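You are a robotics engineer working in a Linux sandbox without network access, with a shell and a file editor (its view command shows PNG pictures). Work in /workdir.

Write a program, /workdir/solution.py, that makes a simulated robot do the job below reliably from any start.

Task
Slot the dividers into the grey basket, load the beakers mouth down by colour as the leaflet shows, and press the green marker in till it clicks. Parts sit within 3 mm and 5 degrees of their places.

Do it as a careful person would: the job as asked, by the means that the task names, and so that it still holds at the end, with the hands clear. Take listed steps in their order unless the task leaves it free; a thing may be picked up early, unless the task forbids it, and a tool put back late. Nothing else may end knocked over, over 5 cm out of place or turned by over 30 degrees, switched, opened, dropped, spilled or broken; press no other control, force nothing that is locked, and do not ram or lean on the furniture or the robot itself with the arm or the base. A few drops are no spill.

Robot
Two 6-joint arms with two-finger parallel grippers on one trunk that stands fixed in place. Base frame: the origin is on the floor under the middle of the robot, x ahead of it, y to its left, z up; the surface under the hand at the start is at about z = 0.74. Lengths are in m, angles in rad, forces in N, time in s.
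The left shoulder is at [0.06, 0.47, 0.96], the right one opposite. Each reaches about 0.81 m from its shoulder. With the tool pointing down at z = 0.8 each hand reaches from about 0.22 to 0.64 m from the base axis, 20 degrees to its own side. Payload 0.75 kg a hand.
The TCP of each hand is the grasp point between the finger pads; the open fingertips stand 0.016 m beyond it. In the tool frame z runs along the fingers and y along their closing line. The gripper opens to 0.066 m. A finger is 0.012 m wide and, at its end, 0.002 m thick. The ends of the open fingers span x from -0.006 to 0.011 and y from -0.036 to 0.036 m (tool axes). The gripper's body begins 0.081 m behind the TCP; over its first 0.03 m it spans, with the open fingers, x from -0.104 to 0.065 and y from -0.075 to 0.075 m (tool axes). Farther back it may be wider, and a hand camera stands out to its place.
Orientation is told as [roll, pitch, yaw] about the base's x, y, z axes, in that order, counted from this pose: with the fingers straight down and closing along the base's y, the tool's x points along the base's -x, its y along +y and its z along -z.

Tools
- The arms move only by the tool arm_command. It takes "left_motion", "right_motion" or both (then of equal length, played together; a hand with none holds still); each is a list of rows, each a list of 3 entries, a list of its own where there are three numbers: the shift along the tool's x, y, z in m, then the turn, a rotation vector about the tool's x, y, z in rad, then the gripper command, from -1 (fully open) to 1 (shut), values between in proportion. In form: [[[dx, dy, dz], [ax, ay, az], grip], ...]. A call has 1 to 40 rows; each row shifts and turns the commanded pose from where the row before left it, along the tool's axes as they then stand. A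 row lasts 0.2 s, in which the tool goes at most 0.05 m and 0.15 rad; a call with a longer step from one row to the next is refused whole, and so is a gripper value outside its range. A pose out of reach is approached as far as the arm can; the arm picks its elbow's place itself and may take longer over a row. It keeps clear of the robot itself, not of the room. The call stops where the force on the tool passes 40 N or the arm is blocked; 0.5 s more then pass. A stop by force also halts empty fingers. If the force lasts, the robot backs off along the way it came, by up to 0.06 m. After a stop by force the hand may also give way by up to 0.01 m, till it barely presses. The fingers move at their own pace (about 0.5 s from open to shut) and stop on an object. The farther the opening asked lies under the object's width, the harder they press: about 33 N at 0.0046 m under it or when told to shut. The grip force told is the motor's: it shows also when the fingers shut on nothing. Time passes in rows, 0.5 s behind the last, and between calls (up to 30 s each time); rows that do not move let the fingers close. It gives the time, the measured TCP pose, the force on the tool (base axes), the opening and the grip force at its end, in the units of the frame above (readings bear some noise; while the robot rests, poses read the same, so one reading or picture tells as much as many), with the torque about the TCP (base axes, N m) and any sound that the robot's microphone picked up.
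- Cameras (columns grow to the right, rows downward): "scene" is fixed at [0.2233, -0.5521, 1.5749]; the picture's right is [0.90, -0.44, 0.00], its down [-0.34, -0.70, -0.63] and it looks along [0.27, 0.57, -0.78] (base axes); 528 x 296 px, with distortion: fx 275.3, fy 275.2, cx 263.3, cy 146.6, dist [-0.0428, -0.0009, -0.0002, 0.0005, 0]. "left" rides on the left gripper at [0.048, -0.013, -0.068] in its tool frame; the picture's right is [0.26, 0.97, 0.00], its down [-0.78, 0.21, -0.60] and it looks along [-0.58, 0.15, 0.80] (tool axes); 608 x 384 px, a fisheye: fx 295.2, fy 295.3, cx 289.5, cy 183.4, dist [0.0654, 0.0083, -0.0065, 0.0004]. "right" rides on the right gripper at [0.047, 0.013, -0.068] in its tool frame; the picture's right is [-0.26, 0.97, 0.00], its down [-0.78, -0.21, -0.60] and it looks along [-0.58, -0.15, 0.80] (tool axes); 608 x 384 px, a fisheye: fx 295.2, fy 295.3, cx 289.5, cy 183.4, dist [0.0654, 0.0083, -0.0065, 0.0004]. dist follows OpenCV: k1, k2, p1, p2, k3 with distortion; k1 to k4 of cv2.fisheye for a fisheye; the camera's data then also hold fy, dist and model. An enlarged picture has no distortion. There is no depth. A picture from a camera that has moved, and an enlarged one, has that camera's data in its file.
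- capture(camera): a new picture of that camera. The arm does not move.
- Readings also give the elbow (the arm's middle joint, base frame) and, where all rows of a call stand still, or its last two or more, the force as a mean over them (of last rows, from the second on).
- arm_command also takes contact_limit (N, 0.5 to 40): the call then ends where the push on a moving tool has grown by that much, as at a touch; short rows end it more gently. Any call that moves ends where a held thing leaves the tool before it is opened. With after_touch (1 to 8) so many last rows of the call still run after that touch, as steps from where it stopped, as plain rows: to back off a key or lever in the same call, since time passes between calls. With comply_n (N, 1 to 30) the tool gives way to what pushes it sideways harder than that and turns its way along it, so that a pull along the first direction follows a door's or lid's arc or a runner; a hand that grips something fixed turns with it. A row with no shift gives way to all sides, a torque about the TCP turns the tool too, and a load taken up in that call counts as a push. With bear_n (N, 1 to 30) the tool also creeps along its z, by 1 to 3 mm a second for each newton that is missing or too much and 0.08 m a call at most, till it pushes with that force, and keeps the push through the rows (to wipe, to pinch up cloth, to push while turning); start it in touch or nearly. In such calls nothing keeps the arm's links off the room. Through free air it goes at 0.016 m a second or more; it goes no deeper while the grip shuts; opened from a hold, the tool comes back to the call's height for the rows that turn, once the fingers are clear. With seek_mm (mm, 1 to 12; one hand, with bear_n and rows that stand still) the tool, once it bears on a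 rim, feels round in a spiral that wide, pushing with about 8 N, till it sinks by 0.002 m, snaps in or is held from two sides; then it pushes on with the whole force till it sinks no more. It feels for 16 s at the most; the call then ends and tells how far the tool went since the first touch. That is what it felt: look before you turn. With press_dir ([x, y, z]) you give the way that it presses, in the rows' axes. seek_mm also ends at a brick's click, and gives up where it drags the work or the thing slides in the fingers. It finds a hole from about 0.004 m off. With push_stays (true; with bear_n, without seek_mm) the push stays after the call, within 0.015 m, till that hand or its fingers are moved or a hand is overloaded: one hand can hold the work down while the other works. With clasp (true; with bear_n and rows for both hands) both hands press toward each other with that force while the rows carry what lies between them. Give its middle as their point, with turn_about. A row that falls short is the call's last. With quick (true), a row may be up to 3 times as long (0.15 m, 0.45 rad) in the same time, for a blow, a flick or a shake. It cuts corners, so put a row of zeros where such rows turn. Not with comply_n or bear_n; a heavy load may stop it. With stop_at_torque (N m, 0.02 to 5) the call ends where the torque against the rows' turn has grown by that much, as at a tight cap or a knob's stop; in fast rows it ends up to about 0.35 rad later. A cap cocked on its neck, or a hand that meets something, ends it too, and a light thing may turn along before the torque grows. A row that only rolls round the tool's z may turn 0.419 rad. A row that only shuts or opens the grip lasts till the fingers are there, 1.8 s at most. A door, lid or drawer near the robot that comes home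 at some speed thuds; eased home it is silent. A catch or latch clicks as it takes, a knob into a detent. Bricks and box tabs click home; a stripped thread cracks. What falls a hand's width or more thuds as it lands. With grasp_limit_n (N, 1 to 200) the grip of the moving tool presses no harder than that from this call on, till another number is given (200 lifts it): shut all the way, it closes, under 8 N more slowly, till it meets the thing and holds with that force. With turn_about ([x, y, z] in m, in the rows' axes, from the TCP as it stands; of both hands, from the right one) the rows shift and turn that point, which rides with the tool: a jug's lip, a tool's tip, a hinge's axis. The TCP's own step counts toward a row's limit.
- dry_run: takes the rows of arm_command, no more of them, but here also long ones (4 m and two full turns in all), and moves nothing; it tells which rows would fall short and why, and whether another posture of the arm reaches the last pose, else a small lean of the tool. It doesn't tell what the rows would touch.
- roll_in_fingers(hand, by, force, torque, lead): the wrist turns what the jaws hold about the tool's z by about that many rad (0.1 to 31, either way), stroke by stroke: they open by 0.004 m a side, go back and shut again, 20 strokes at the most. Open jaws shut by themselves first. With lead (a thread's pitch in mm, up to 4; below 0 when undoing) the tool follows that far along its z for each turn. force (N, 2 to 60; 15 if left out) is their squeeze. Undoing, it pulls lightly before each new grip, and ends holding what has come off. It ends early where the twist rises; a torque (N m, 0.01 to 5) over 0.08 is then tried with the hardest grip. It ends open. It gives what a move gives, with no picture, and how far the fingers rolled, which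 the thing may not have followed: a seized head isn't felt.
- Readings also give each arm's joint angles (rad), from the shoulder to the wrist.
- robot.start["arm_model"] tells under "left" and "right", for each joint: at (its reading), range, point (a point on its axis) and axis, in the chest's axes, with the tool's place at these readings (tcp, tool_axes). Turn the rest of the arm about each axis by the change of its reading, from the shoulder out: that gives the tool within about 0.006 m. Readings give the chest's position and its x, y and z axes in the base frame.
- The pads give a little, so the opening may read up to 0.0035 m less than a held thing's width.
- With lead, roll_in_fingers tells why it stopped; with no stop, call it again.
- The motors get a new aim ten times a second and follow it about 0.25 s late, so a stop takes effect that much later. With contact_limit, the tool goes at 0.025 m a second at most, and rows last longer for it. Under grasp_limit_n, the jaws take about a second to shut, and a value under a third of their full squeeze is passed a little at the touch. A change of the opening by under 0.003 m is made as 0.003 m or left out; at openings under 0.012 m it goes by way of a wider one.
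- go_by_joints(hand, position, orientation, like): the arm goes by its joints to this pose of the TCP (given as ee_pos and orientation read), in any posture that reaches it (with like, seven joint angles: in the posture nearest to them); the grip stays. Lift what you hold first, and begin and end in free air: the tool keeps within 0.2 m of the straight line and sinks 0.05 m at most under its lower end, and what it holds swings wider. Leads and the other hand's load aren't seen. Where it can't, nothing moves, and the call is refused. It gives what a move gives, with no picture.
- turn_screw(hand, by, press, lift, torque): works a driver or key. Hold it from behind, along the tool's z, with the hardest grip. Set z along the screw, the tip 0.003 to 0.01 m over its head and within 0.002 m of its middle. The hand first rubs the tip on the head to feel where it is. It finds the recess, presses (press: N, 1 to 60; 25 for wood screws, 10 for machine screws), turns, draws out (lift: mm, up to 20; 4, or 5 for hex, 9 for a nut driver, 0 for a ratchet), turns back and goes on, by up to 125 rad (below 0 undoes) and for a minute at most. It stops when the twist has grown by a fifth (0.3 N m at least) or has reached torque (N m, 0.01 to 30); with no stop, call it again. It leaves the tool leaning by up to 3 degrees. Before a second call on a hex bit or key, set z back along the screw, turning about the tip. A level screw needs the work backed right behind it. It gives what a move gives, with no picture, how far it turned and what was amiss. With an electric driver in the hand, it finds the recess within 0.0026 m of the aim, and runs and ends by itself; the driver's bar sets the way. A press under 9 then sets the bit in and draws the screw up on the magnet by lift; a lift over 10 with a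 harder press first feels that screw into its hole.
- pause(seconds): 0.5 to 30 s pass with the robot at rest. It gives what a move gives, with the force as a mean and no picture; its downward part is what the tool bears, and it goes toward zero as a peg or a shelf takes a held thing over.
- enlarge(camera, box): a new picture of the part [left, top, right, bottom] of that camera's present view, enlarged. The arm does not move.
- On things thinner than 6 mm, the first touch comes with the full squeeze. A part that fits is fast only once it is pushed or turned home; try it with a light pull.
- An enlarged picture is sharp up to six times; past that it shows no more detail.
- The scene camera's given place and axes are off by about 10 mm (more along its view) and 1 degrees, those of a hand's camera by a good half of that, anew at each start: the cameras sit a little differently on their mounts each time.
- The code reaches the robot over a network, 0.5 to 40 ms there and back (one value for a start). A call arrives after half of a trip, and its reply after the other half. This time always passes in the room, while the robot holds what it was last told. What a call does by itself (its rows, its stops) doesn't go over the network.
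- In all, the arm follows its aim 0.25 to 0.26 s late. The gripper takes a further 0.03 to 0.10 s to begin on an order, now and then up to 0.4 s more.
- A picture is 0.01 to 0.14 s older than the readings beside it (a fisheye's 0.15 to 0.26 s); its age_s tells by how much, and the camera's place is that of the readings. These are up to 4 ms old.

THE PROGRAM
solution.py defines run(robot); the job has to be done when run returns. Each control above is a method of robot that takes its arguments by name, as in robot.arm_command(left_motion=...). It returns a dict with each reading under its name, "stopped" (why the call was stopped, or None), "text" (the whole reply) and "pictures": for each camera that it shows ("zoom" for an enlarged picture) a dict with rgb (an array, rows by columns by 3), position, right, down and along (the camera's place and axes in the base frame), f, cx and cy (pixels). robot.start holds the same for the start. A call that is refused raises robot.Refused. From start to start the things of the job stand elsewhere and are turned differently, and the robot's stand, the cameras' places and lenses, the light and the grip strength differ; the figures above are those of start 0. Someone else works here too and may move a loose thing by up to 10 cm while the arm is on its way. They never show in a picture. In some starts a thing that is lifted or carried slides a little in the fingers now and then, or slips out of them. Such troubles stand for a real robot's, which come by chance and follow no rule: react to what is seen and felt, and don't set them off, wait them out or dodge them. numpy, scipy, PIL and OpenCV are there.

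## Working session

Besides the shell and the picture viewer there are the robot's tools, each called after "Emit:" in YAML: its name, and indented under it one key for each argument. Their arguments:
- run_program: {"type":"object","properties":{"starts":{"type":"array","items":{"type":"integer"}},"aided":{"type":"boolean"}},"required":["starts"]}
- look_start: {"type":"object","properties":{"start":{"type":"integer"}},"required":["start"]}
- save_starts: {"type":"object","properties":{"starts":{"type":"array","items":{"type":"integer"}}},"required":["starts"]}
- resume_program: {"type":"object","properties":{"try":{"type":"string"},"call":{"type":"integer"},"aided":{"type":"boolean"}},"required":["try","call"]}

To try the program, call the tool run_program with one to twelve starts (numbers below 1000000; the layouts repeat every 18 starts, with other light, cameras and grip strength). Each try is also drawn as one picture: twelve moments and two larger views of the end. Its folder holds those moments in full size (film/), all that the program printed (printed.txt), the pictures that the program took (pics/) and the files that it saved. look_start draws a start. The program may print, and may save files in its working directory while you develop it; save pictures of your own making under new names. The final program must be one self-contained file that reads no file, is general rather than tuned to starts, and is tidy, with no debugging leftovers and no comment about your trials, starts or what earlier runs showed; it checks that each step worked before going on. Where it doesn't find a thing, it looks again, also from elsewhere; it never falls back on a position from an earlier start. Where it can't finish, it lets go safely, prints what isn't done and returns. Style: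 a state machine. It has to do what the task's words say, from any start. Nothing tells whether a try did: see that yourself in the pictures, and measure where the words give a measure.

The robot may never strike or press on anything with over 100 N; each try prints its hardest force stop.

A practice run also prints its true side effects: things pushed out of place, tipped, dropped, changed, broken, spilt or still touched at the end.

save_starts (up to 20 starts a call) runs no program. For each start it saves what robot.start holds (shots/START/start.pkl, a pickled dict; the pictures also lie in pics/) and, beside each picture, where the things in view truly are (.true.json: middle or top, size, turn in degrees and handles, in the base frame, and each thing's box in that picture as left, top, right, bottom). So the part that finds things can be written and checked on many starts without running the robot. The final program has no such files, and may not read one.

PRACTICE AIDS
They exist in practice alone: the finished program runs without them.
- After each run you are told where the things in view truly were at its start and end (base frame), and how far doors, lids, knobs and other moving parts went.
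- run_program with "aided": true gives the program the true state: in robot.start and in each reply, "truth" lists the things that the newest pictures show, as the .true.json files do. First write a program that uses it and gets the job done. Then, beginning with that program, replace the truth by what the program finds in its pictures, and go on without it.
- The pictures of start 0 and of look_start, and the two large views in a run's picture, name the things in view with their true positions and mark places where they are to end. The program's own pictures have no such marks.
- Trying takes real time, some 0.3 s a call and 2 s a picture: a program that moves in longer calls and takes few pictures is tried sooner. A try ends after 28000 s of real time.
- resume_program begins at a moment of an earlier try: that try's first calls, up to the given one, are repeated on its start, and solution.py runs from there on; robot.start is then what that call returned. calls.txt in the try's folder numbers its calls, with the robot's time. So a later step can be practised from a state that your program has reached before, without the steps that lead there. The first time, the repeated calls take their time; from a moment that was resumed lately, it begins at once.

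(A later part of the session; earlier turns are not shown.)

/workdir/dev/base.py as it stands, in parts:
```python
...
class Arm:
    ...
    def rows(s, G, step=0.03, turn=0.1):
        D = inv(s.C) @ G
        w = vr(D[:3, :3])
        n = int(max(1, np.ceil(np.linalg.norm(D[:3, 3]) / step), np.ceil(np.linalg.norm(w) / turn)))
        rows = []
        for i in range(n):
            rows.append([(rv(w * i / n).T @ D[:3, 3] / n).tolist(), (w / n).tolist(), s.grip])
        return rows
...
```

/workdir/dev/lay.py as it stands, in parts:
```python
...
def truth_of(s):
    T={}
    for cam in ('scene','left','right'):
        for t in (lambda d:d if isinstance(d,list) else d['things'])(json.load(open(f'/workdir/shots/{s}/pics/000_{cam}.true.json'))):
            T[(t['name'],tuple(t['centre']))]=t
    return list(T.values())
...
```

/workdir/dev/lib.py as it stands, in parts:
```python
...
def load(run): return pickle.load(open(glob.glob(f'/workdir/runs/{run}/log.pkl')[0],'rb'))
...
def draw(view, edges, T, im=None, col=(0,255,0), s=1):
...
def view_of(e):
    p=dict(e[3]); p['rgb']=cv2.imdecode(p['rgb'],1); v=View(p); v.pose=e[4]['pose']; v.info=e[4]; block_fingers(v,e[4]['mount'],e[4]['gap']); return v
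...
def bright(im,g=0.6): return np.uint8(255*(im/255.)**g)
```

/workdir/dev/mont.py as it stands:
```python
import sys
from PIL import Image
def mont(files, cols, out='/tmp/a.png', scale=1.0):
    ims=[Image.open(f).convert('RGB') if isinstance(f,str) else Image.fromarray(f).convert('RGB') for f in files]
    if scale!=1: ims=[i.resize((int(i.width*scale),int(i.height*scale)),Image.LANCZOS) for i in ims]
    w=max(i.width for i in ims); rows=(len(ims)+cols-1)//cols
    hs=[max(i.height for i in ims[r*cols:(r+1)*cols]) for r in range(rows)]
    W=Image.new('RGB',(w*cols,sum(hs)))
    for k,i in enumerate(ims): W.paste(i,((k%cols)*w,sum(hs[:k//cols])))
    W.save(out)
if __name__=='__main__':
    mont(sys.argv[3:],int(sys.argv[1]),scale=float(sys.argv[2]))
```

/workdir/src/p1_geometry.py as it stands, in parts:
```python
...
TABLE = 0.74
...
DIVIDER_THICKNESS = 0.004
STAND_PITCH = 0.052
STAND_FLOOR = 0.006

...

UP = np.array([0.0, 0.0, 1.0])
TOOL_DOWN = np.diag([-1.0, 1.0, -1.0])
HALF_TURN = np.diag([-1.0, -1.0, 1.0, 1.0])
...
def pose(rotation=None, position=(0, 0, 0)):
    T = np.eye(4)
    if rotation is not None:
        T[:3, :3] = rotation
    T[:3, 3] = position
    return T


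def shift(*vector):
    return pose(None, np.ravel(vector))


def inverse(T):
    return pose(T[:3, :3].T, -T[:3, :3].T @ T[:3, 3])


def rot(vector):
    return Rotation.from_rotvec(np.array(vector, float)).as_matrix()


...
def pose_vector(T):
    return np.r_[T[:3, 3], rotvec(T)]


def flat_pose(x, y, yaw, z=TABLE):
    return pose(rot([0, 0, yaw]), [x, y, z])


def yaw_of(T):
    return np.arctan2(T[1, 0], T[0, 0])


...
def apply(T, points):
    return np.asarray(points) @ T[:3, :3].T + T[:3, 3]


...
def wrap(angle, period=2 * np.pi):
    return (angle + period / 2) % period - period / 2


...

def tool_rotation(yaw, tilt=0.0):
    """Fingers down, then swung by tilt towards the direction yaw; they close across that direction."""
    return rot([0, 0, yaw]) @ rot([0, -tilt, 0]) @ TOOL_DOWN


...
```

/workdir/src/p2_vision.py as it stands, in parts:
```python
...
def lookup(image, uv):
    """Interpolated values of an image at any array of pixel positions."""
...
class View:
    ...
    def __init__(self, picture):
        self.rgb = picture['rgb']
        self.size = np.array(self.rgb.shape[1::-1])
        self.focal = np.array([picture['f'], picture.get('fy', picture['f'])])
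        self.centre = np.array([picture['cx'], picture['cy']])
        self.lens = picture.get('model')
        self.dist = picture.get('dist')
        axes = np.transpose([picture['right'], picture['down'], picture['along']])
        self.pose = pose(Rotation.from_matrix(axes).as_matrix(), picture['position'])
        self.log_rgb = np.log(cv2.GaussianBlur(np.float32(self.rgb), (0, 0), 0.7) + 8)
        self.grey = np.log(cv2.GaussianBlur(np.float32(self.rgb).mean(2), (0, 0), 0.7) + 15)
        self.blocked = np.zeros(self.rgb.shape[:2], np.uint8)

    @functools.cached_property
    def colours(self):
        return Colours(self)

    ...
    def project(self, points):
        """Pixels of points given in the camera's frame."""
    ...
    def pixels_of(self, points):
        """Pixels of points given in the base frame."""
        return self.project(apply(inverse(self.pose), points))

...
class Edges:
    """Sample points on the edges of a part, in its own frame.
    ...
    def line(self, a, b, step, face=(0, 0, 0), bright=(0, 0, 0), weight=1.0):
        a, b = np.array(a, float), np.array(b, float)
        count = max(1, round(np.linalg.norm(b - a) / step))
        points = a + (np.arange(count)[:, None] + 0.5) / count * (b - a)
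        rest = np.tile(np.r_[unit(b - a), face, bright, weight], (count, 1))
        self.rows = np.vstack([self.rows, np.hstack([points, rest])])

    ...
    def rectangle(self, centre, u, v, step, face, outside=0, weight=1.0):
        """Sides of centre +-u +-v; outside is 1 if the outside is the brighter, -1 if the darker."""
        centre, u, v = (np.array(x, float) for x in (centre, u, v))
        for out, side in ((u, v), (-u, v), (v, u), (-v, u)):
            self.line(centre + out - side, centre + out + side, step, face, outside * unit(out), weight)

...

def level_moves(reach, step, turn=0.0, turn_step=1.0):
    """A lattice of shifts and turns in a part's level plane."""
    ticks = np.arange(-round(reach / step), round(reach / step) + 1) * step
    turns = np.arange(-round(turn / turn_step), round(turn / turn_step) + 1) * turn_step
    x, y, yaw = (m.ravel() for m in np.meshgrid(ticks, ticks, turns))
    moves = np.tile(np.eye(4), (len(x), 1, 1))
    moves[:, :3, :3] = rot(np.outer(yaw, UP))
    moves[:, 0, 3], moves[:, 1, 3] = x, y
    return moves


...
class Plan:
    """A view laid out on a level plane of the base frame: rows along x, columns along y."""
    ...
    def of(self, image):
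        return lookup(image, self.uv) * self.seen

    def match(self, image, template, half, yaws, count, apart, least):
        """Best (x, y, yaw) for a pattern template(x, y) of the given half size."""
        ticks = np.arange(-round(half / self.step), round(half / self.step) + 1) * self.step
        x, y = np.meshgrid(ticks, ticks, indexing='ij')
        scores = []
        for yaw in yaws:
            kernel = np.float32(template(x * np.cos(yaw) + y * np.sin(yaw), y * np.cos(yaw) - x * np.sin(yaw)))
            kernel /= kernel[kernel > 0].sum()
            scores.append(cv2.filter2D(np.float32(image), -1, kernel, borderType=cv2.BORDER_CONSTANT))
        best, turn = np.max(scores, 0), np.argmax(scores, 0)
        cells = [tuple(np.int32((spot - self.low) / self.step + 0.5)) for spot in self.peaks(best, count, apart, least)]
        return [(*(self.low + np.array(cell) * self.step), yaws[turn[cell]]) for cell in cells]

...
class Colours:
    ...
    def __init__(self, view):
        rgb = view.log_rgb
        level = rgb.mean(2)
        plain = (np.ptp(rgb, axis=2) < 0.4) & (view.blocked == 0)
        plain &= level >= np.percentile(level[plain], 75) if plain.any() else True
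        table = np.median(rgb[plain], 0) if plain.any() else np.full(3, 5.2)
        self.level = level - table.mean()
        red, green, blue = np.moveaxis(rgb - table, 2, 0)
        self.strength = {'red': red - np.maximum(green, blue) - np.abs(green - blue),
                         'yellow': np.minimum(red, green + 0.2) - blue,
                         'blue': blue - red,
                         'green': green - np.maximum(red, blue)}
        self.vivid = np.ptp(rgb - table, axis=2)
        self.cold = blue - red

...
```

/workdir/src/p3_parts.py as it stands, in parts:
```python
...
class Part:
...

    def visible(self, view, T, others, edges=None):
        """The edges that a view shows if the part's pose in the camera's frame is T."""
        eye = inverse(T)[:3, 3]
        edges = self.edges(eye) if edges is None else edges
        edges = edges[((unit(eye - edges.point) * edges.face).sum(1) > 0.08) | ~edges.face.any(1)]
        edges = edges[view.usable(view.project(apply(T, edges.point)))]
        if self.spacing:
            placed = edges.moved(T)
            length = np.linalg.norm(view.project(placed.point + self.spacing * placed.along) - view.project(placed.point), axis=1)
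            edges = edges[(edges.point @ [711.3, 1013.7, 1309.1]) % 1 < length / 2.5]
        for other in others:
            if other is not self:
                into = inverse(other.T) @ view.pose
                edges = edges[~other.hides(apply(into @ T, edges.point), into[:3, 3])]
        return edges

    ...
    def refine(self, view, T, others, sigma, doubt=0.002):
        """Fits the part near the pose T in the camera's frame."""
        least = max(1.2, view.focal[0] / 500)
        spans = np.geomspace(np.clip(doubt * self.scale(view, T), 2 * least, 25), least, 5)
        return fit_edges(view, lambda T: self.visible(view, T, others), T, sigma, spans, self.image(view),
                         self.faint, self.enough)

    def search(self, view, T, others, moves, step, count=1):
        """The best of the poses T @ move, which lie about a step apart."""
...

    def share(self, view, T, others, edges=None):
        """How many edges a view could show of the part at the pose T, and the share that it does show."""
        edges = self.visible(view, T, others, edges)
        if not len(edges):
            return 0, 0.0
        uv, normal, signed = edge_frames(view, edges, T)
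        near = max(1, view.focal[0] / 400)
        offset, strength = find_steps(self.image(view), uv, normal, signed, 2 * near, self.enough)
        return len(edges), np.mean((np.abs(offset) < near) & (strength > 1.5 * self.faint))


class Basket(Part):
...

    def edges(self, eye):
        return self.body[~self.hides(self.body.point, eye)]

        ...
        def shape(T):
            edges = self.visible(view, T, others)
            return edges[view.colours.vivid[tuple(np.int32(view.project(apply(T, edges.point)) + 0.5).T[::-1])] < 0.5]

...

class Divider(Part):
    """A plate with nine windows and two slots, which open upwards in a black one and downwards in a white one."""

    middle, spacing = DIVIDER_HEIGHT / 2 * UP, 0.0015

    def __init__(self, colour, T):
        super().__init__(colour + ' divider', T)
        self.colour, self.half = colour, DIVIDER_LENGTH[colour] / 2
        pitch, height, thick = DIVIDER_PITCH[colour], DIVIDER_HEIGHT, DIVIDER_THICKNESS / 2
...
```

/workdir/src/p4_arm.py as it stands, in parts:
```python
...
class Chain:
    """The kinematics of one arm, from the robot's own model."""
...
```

View /tmp/a.png

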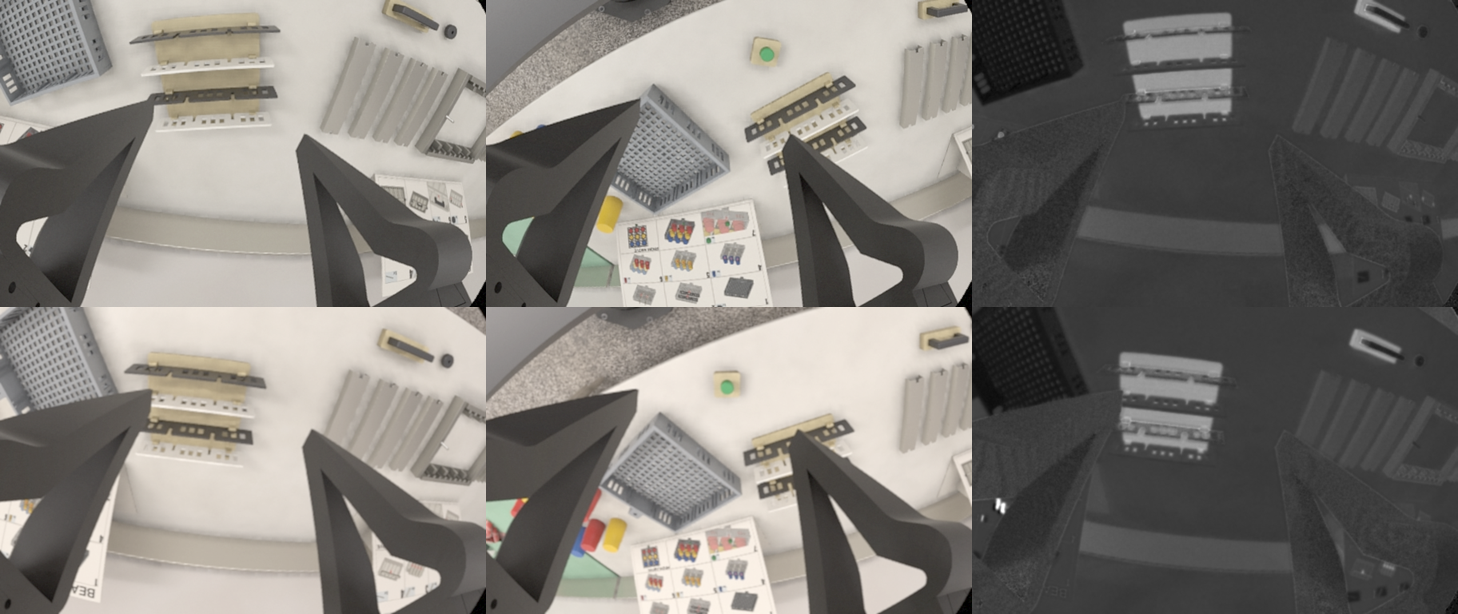

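```bash
cd /workdir && python3 - <<'E'
p='src/p3_parts.py'; s=open(p).read()
s=s.replace('''    def share(self, view, T, others, edges=None):''','''    def locate(self, view, others, reach, turn=0.0, lean=0.004):
        """Fits the part as it stands, within some reach and turn of its pose. Gives its pose and the fit."""
        T, step = inverse(view.pose) @ self.T, max(0.0012, reach / 10)
        moves = level_moves(reach, step, turn, step / 0.1)
        fits = [self.refine(view, T, others, [0.003, 0.003, 0.0007, lean, 0.004, 0.02], 1.5 * step)
                for T in self.search(view, T, others, moves, step, 2)]
        fit = max(fits, key=lambda fit: fit.match)
        return view.pose @ fit.T, fit

    def share(self, view, T, others, edges=None):''')
s=s.replace('''class Divider(Part):''','''class Stand(Part):
    """The wooden board whose clips hold the dividers along its x."""

    middle, faint, enough = np.zeros(3), 0.04, 0.2

    def __init__(self, T):
        super().__init__('stand', T)
        self.boxes = [np.array([[*-STAND_HALF, 0], [*STAND_HALF, STAND_FLOOR]])]

    def image(self, view):
        return np.clip(view.colours.strength['yellow'], 0, 0.6)

    def edges(self, eye):
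        edges = Edges()
        edges.rectangle([0, 0, 0], [STAND_HALF[0], 0, 0], [0, STAND_HALF[1], 0], 0.004, (0, 0, 0), -1)
        edges.rows[:, 2] = STAND_FLOOR * (((eye - edges.point) * edges.bright).sum(1) > 0)
        return edges

    def slots(self):
        return [self.T @ shift(0, k * STAND_PITCH, STAND_FLOOR) for k in (-1.5, -0.5, 0.5, 1.5)]

    @staticmethod
    def candidates(view):
        """Rough poses of patches that have the board's size and colour."""
        yellow = view.colours.strength['yellow']
        plan = Plan(view, TABLE + STAND_FLOOR, (0.15, -0.10), (0.95, 0.85))

        def board(x, y):
            beyond = np.maximum(np.abs(x) - STAND_HALF[0], np.abs(y) - STAND_HALF[1])
            return (beyond < 0) - 2.0 * ((beyond > 0.003) & (beyond < 0.025))

        wood = plan.of(np.float32((yellow > 0.2) & (yellow < 0.7))) + 0.2 * ~plan.seen
        return [flat_pose(*found) for found in plan.match(wood, board, 0.17, np.arange(45) * np.pi / 45, 2, 0.05, 0.15)]


class Divider(Part):''')
s=s.replace('''    def edges(self, eye):
        """Outlines, which lie''','''    def coloured(self, view, T, others):
        """The share of the plate's upper band that has its colour, at the pose T in the camera's frame."""
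        band = Edges()
        band.line([0.004 - self.half, 0, 0.040], [self.half - 0.004, 0, 0.040], 0.002)
        uv = view.project(apply(T, self.visible(view, T, others, band, 0).point))
        level, yellow = lookup(view.colours.level, uv), lookup(view.colours.strength['yellow'], uv)
        return np.mean(level < -0.75 if self.colour == 'black' else (level > -0.6) & (yellow < 0.22)) if len(uv) else 0.0

    def edges(self, eye):
        """Outlines, which lie''')
s=s.replace("def visible(self, view, T, others, edges=None):","def visible(self, view, T, others, edges=None, thin=True):").replace("        if self.spacing:\n","        if self.spacing and thin:\n").replace("others, band, 0)","others, band, False)")
open(p,'w').write(s)
p='src/p1_geometry.py'; s=open(p).read()
s=s.replace("STAND_PITCH = 0.052\n","STAND_HALF = np.array([0.085, 0.100])\nSTAND_PITCH = 0.052\n")
open(p,'w').write(s)
E
cd dev && cat > t_s.py <<'E'
from lib import *
from lay import truth_of
S6=np.array([1e3]*3+[57.3]*3)
ims=[]
for run in ('012_start0','012_start15','011_start12'):
    log=load(run); s=int(run.split('start')[1]); tr=sorted([t for t in truth_of(s) if ' divider' in t['name']],key=lambda t:t['centre'][0])
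    V=[e for e in log if e[0]=='view' and e[2].startswith('run/') and e[1]=='left'][:3]
    for e in V:
        v=view_of(e); t0=time.time(); best=None
        for T in Stand.candidates(v):
            for q in (0,np.pi/2):
                st=Stand(T@pose(rot(q*UP))); W,f=st.locate(v,[],0.016,0.08); st.T=W
                if best is None or f.match>best[1].match: best=(st,f)
        if not best: print(run,'none'); continue
        st,f=best; c=np.mean([t['centre'] for t in tr],0); print(run,'stand %.2f %d'%(f.match,f.count),(st.place-c)[:2]*1e3,'%.1f'%np.degrees(wrap(yaw_of(st.T)-np.radians(tr[0]['yaw']),np.pi)),'%.1fs'%(time.time()-t0))
        im=draw(v,st.visible(v,f.T,[]),f.T,s=2,col=(255,0,0)); found=[]
        for T in sorted(st.slots(),key=lambda T:np.linalg.norm(T[:3,3]-v.pose[:3,3])):
            R=[]
            for col in ('black','white'):
                d=Divider(col,T); W,f=d.locate(v,found,0.005,0.012,0.04); d.T=W; R.append((d,f,d.coloured(v,f.T,found)))
            d,f,_=max(R,key=lambda r:r[1].match*r[2]); t=min(tr,key=lambda t:np.linalg.norm(t['centre'][:2]-d.place[:2]))
            print('   ',['%.2f %d %.2f'%(r[1].match,r[1].count,r[2]) for r in R],t['name'][4:11],pose_vector(inverse(T)@d.T)*S6)
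            draw(v,d.visible(v,f.T,found),f.T,im,s=2); found.append(d)
        u=np.int32(v.pixels_of(st.place)*2); ims.append(bright(im[max(0,u[1]-200):u[1]+200,max(0,u[0]-240):u[0]+240]))
mont(ims,3)
E
python3 t_s.py
```

```text
012_start0 stand 0.71 82 [-71.96 -11.58] 0.1 0.9s
    ['0.00 0 0.00', '0.00 0 0.00']  black  [ 0.  0.  0.  0. -0.  0.]
    ['0.24 85 0.00', '0.47 136 0.70']  black  [-4.72  0.52  0.   -5.02  0.03 -0.26]
    ['0.27 67 0.01', '0.32 69 0.24'] t white [-2.4  -6.79 -0.01 -3.59  0.   -0.19]
    ['0.29 73 0.98', '0.38 73 0.22']  black  [ 1.67 -4.93  0.04  1.83 -0.    0.21]
012_start0 stand 0.62 83 [0.25 1.73] 0.1 0.9s
    ['0.84 173 0.95', '0.79 152 0.00']  black  [-0.58 -0.49  0.11 -2.8  -0.02 -0.04]
    ['0.38 65 0.00', '0.83 146 1.00'] t white [ 0.5   0.95  0.15  1.3  -0.02 -0.02]
    ['0.86 72 0.96', '0.77 77 0.00']  black  [-0.77 -0.86 -0.17 -3.07 -0.05  0.16]
    ['0.52 21 0.00', '0.78 38 1.00'] t white [-0.13  5.78  0.02  0.09 -0.02  0.68]
012_start0 stand 0.64 79 [-70.82 -12.6 ] 0.1 0.9s
    ['0.00 0 0.00', '0.00 0 1.00']  black  [-1.2  -4.8   0.   -0.    0.    0.69]
    ['0.30 71 0.00', '0.41 93 0.23']  black  [-6.88 -6.23 -0.04 -1.38  0.01  0.07]
    ['0.23 76 0.00', '0.24 59 0.35'] t white [-4.81  1.09 -0.01  1.57  0.03  1.78]
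    ['0.46 117 0.71', '0.61 156 0.04'] t white [1.86 7.22 0.13 5.84 0.   0.08]
012_start15 stand 0.65 105 [-2.27  2.96] 0.6 0.9s
    ['0.54 155 0.65', '0.80 182 0.00']  black  [-1.27 -0.63  0.04  2.98 -0.02  0.04]
    ['0.50 99 0.00', '0.71 116 1.00'] t white [-7.18  0.19  0.03  1.2  -0.01  0.31]
    ['0.59 132 0.91', '0.62 120 0.00']  black  [-0.3  -1.47  0.05  0.82 -0.01 -0.01]
    ['0.42 75 0.00', '0.79 156 1.00'] t white [-0.76  0.27  0.44  1.6   0.02  0.08]
012_start15 stand 0.65 79 [-2.42  5.9 ] 0.4 0.9s
    ['0.56 79 0.95', '0.72 89 0.00']  black  [ 0.76 -1.03 -0.12 -0.62 -0.01 -0.05]
    ['0.34 28 0.00', '0.69 63 1.00'] t white [-1.02 -1.85  0.04  1.2  -0.04 -1.46]
    ['0.82 46 1.00', '0.77 51 0.00']  black  [ 1.22  2.93 -0.19 -1.39 -0.04  0.53]
    ['0.48 18 0.00', '0.59 25 1.00'] t white [ 0.31  5.6  -0.08 -0.31  0.   -0.81]
012_start15 stand 0.63 97 [-3.82  3.83] 0.5 0.9s
    ['0.49 124 0.81', '0.43 120 0.00']  black  [ 0.55 -0.59  0.    2.8  -0.01  0.02]
    ['0.44 113 0.00', '0.73 167 1.00'] t white [-0.85  0.36  0.05  1.15  0.    0.06]
    ['0.58 86 0.97', '0.67 102 0.00']  black  [ 1.1  -1.57 -0.18 -0.84  0.02 -0.09]
    ['0.41 40 0.00', '0.70 71 1.00'] t white [-0.05  0.1  -0.03  1.78  0.01 -0.01]
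011_start12 stand 0.62 103 [2.01 0.76] -0.2 0.9s
    ['0.84 236 0.96', '0.75 207 0.00']  black  [ 1.1  -0.24 -0.15 -0.83 -0.01  0.07]
    ['0.54 148 0.00', '0.90 264 1.00'] t white [ 0.17  0.01  0.07 -0.24 -0.01  0.16]
    ['0.69 201 0.96', '0.73 231 0.00']  black  [-0.13 -1.05 -0.41 -2.07  0.01  0.19]
    ['0.49 100 0.00', '0.84 203 1.00'] t white [ 0.02 -0.02  0.46 -0.16 -0.03  0.06]
011_start12 stand 0.67 95 [3.23 0.95] -0.3 0.9s
    ['0.78 158 0.98', '0.77 174 0.00']  black  [-1.62 -0.25 -0.12 -1.88  0.02  0.09]
    ['0.48 95 0.00', '0.86 183 1.00'] t white [-0.1   0.22  0.3   0.05 -0.1   0.2 ]
    ['0.77 57 1.00', '0.82 76 0.00']  black  [ 0.8  -0.7   0.1  -2.7   0.    0.06]
    ['0.36 36 0.00', '0.75 87 1.00'] t white [-3.06  7.95  0.1   4.49 -0.01 -0.16]
011_start12 stand 0.52 34 [-24.57 -13.2 ] 89.7 0.6s
    ['0.02 1 0.00', '0.00 0 0.92'] t white [-4.8  4.8  0.   0.  -0.  -0. ]
    ['0.00 0 0.00', '0.00 0 0.00'] t white [ 0.  0.  0.  0.  0. -0.]
    ['0.07 44 0.16', '0.13 67 0.36'] t white [ 5.09 -1.22 -0.17  0.52 -0.02 -0.62]
    ['0.11 33 0.17', '0.24 61 0.50'] t white [ 2.88 -4.87  0.13 -0.55  0.04  1.07]
```

View /tmp/a.png

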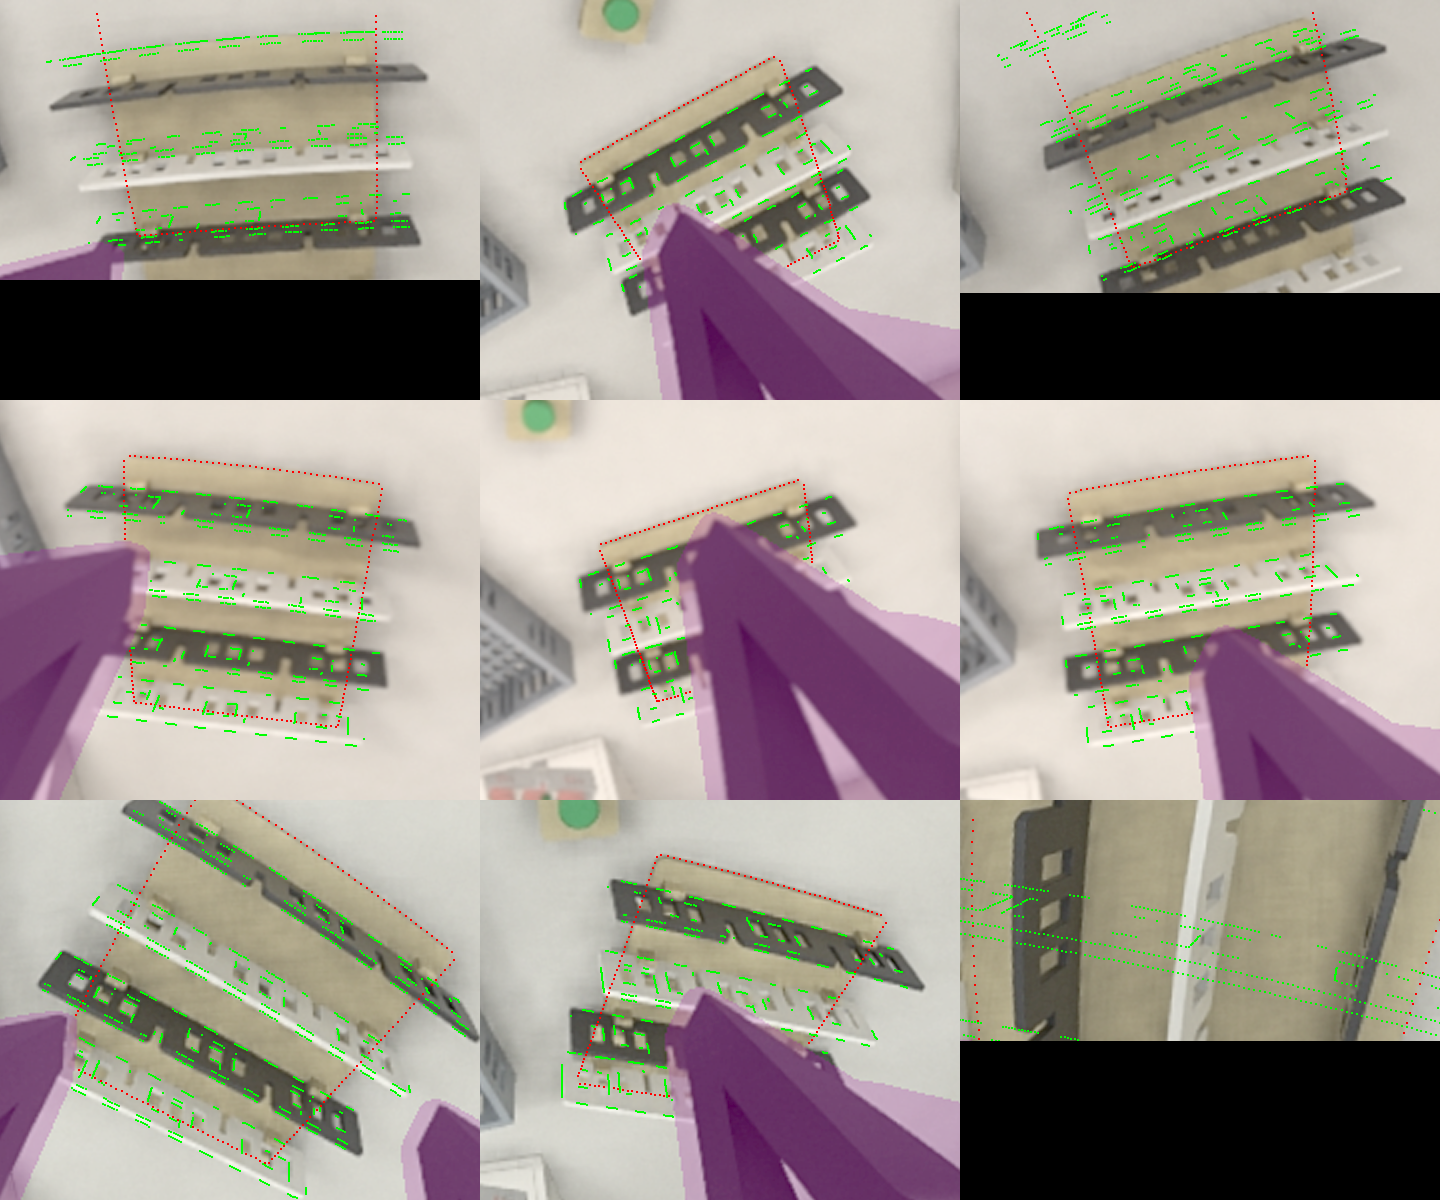

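```bash
cd /workdir
python3 - <<'E'
p='src/p1_geometry.py'; s=open(p).read()
s=s.replace('''def tool_rotation(yaw, tilt=0.0):
    """Fingers down, then swung by tilt towards the direction yaw; they close across that direction."""
    return rot([0, 0, yaw]) @ rot([0, -tilt, 0]) @ TOOL_DOWN
''','''def turn(angle):
    return pose(rot(angle * UP))


def levelled(T, z=TABLE):
    return flat_pose(T[0, 3], T[1, 3], yaw_of(T), z)


def about(pivot, T):
    """The motion T, taken about a pivot instead of the origin."""
    return shift(pivot) @ T @ shift(-np.asarray(pivot))


def tool_pose(point, yaw, tilt):
    """The pinch at a point, the fingers swung by tilt from straight down towards yaw and closing across that."""
    R = rot([0, 0, yaw]) @ rot([0, -tilt, 0]) @ TOOL_DOWN
    return pose(R, point - R @ PINCH)
''')
s=s.replace('''UP = np.array([0.0, 0.0, 1.0])
''','''# The point between the pads at which things are held, in the tool's frame.
PINCH = np.array([0.0015, 0.0, 0.011])

UP = np.array([0.0, 0.0, 1.0])
''')
open(p,'w').write(s)

p='src/p2_vision.py'; s=open(p).read()
s=s.replace('''        self.blocked = np.zeros(self.rgb.shape[:2], np.uint8)

    @functools''','''        self.blocked = np.zeros(self.rgb.shape[:2], np.uint8)
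        self.white = None

    @functools''')
s=s.replace('''        table = np.median(rgb[plain], 0) if plain.any() else np.full(3, 5.2)
''','''        table = np.median(rgb[plain], 0) if plain.any() else np.full(3, 5.2)
        self.table = table = table if view.white is None else view.white
''')
s=s.replace("def level_moves(reach, step, turn=0.0, turn_step=1.0):","def level_moves(reach, step, swing=0.0, swing_step=1.0):").replace("turns = np.arange(-round(turn / turn_step), round(turn / turn_step) + 1) * turn_step","turns = np.arange(-round(swing / swing_step), round(swing / swing_step) + 1) * swing_step")
s=s.replace("best, turn = np.max(scores, 0), np.argmax(scores, 0)","best, which = np.max(scores, 0), np.argmax(scores, 0)").replace("yaws[turn[cell]]","yaws[which[cell]]")
open(p,'w').write(s)
E
cd dev && cat > t_e.py <<'E'
from lib import *
for run in ('012_start0','012_start15','011_start12'):
    log=load(run)
    for side in ('left','right'):
        A=np.array([view_of(e).colours.table for e in log if e[0]=='view' and e[1]==side][:22]); print(run,side,np.round(np.exp(A.mean(1))).astype(int),np.round((A[:,0]-A[:,2])*100).astype(int))
E
python3 t_e.py
```

```text
012_start0 left [180 177 194 197 203 185 192 206 195 186 199 181 195 163 207 179 184 197 141 194 133] [10 10  9 10 10  9 10 10 10 10  9  9  9 10  9 10  9  9  9  9  9]
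012_start0 right [211 214 203 215 194 205 205 192 202 193 207 200 208 215 195 181] [15 16 16 16 16 16 16 16 16 16 16 16 15 17 16 17]
012_start15 left [199 193 223 216 214 246 227 223 210 208 224 221 209 222 238 229 196 208 207 223 205 191] [12 13 13 12 13 12 13 13 13 13 13 14 13 13 13 12 13 12 13 13 13 14]
012_start15 right [199 205 194 212 193 188 227 187 193 188 219 192 226 192 176 212] [15 16 15 15 15 17 15 16 16 16 15 15 14 18 15 16]
011_start12 left [199 182 200 210 195 191 196 204 180 193 199 188 210 189 189 178 186 182 197 199 195 202] [6 6 6 6 6 6 5 6 6 6 6 6 6 6 6 6 7 6 7 6 6 6]
011_start12 right [201 191 201 216 185 200 218 199 201 190 209 203 216 204 202 227 212 210 197 208 233 225] [ 9 11 11 10 10 10 10 11 10 11 10 10 11 10 10 10 11 12 11 11 11 12]
```

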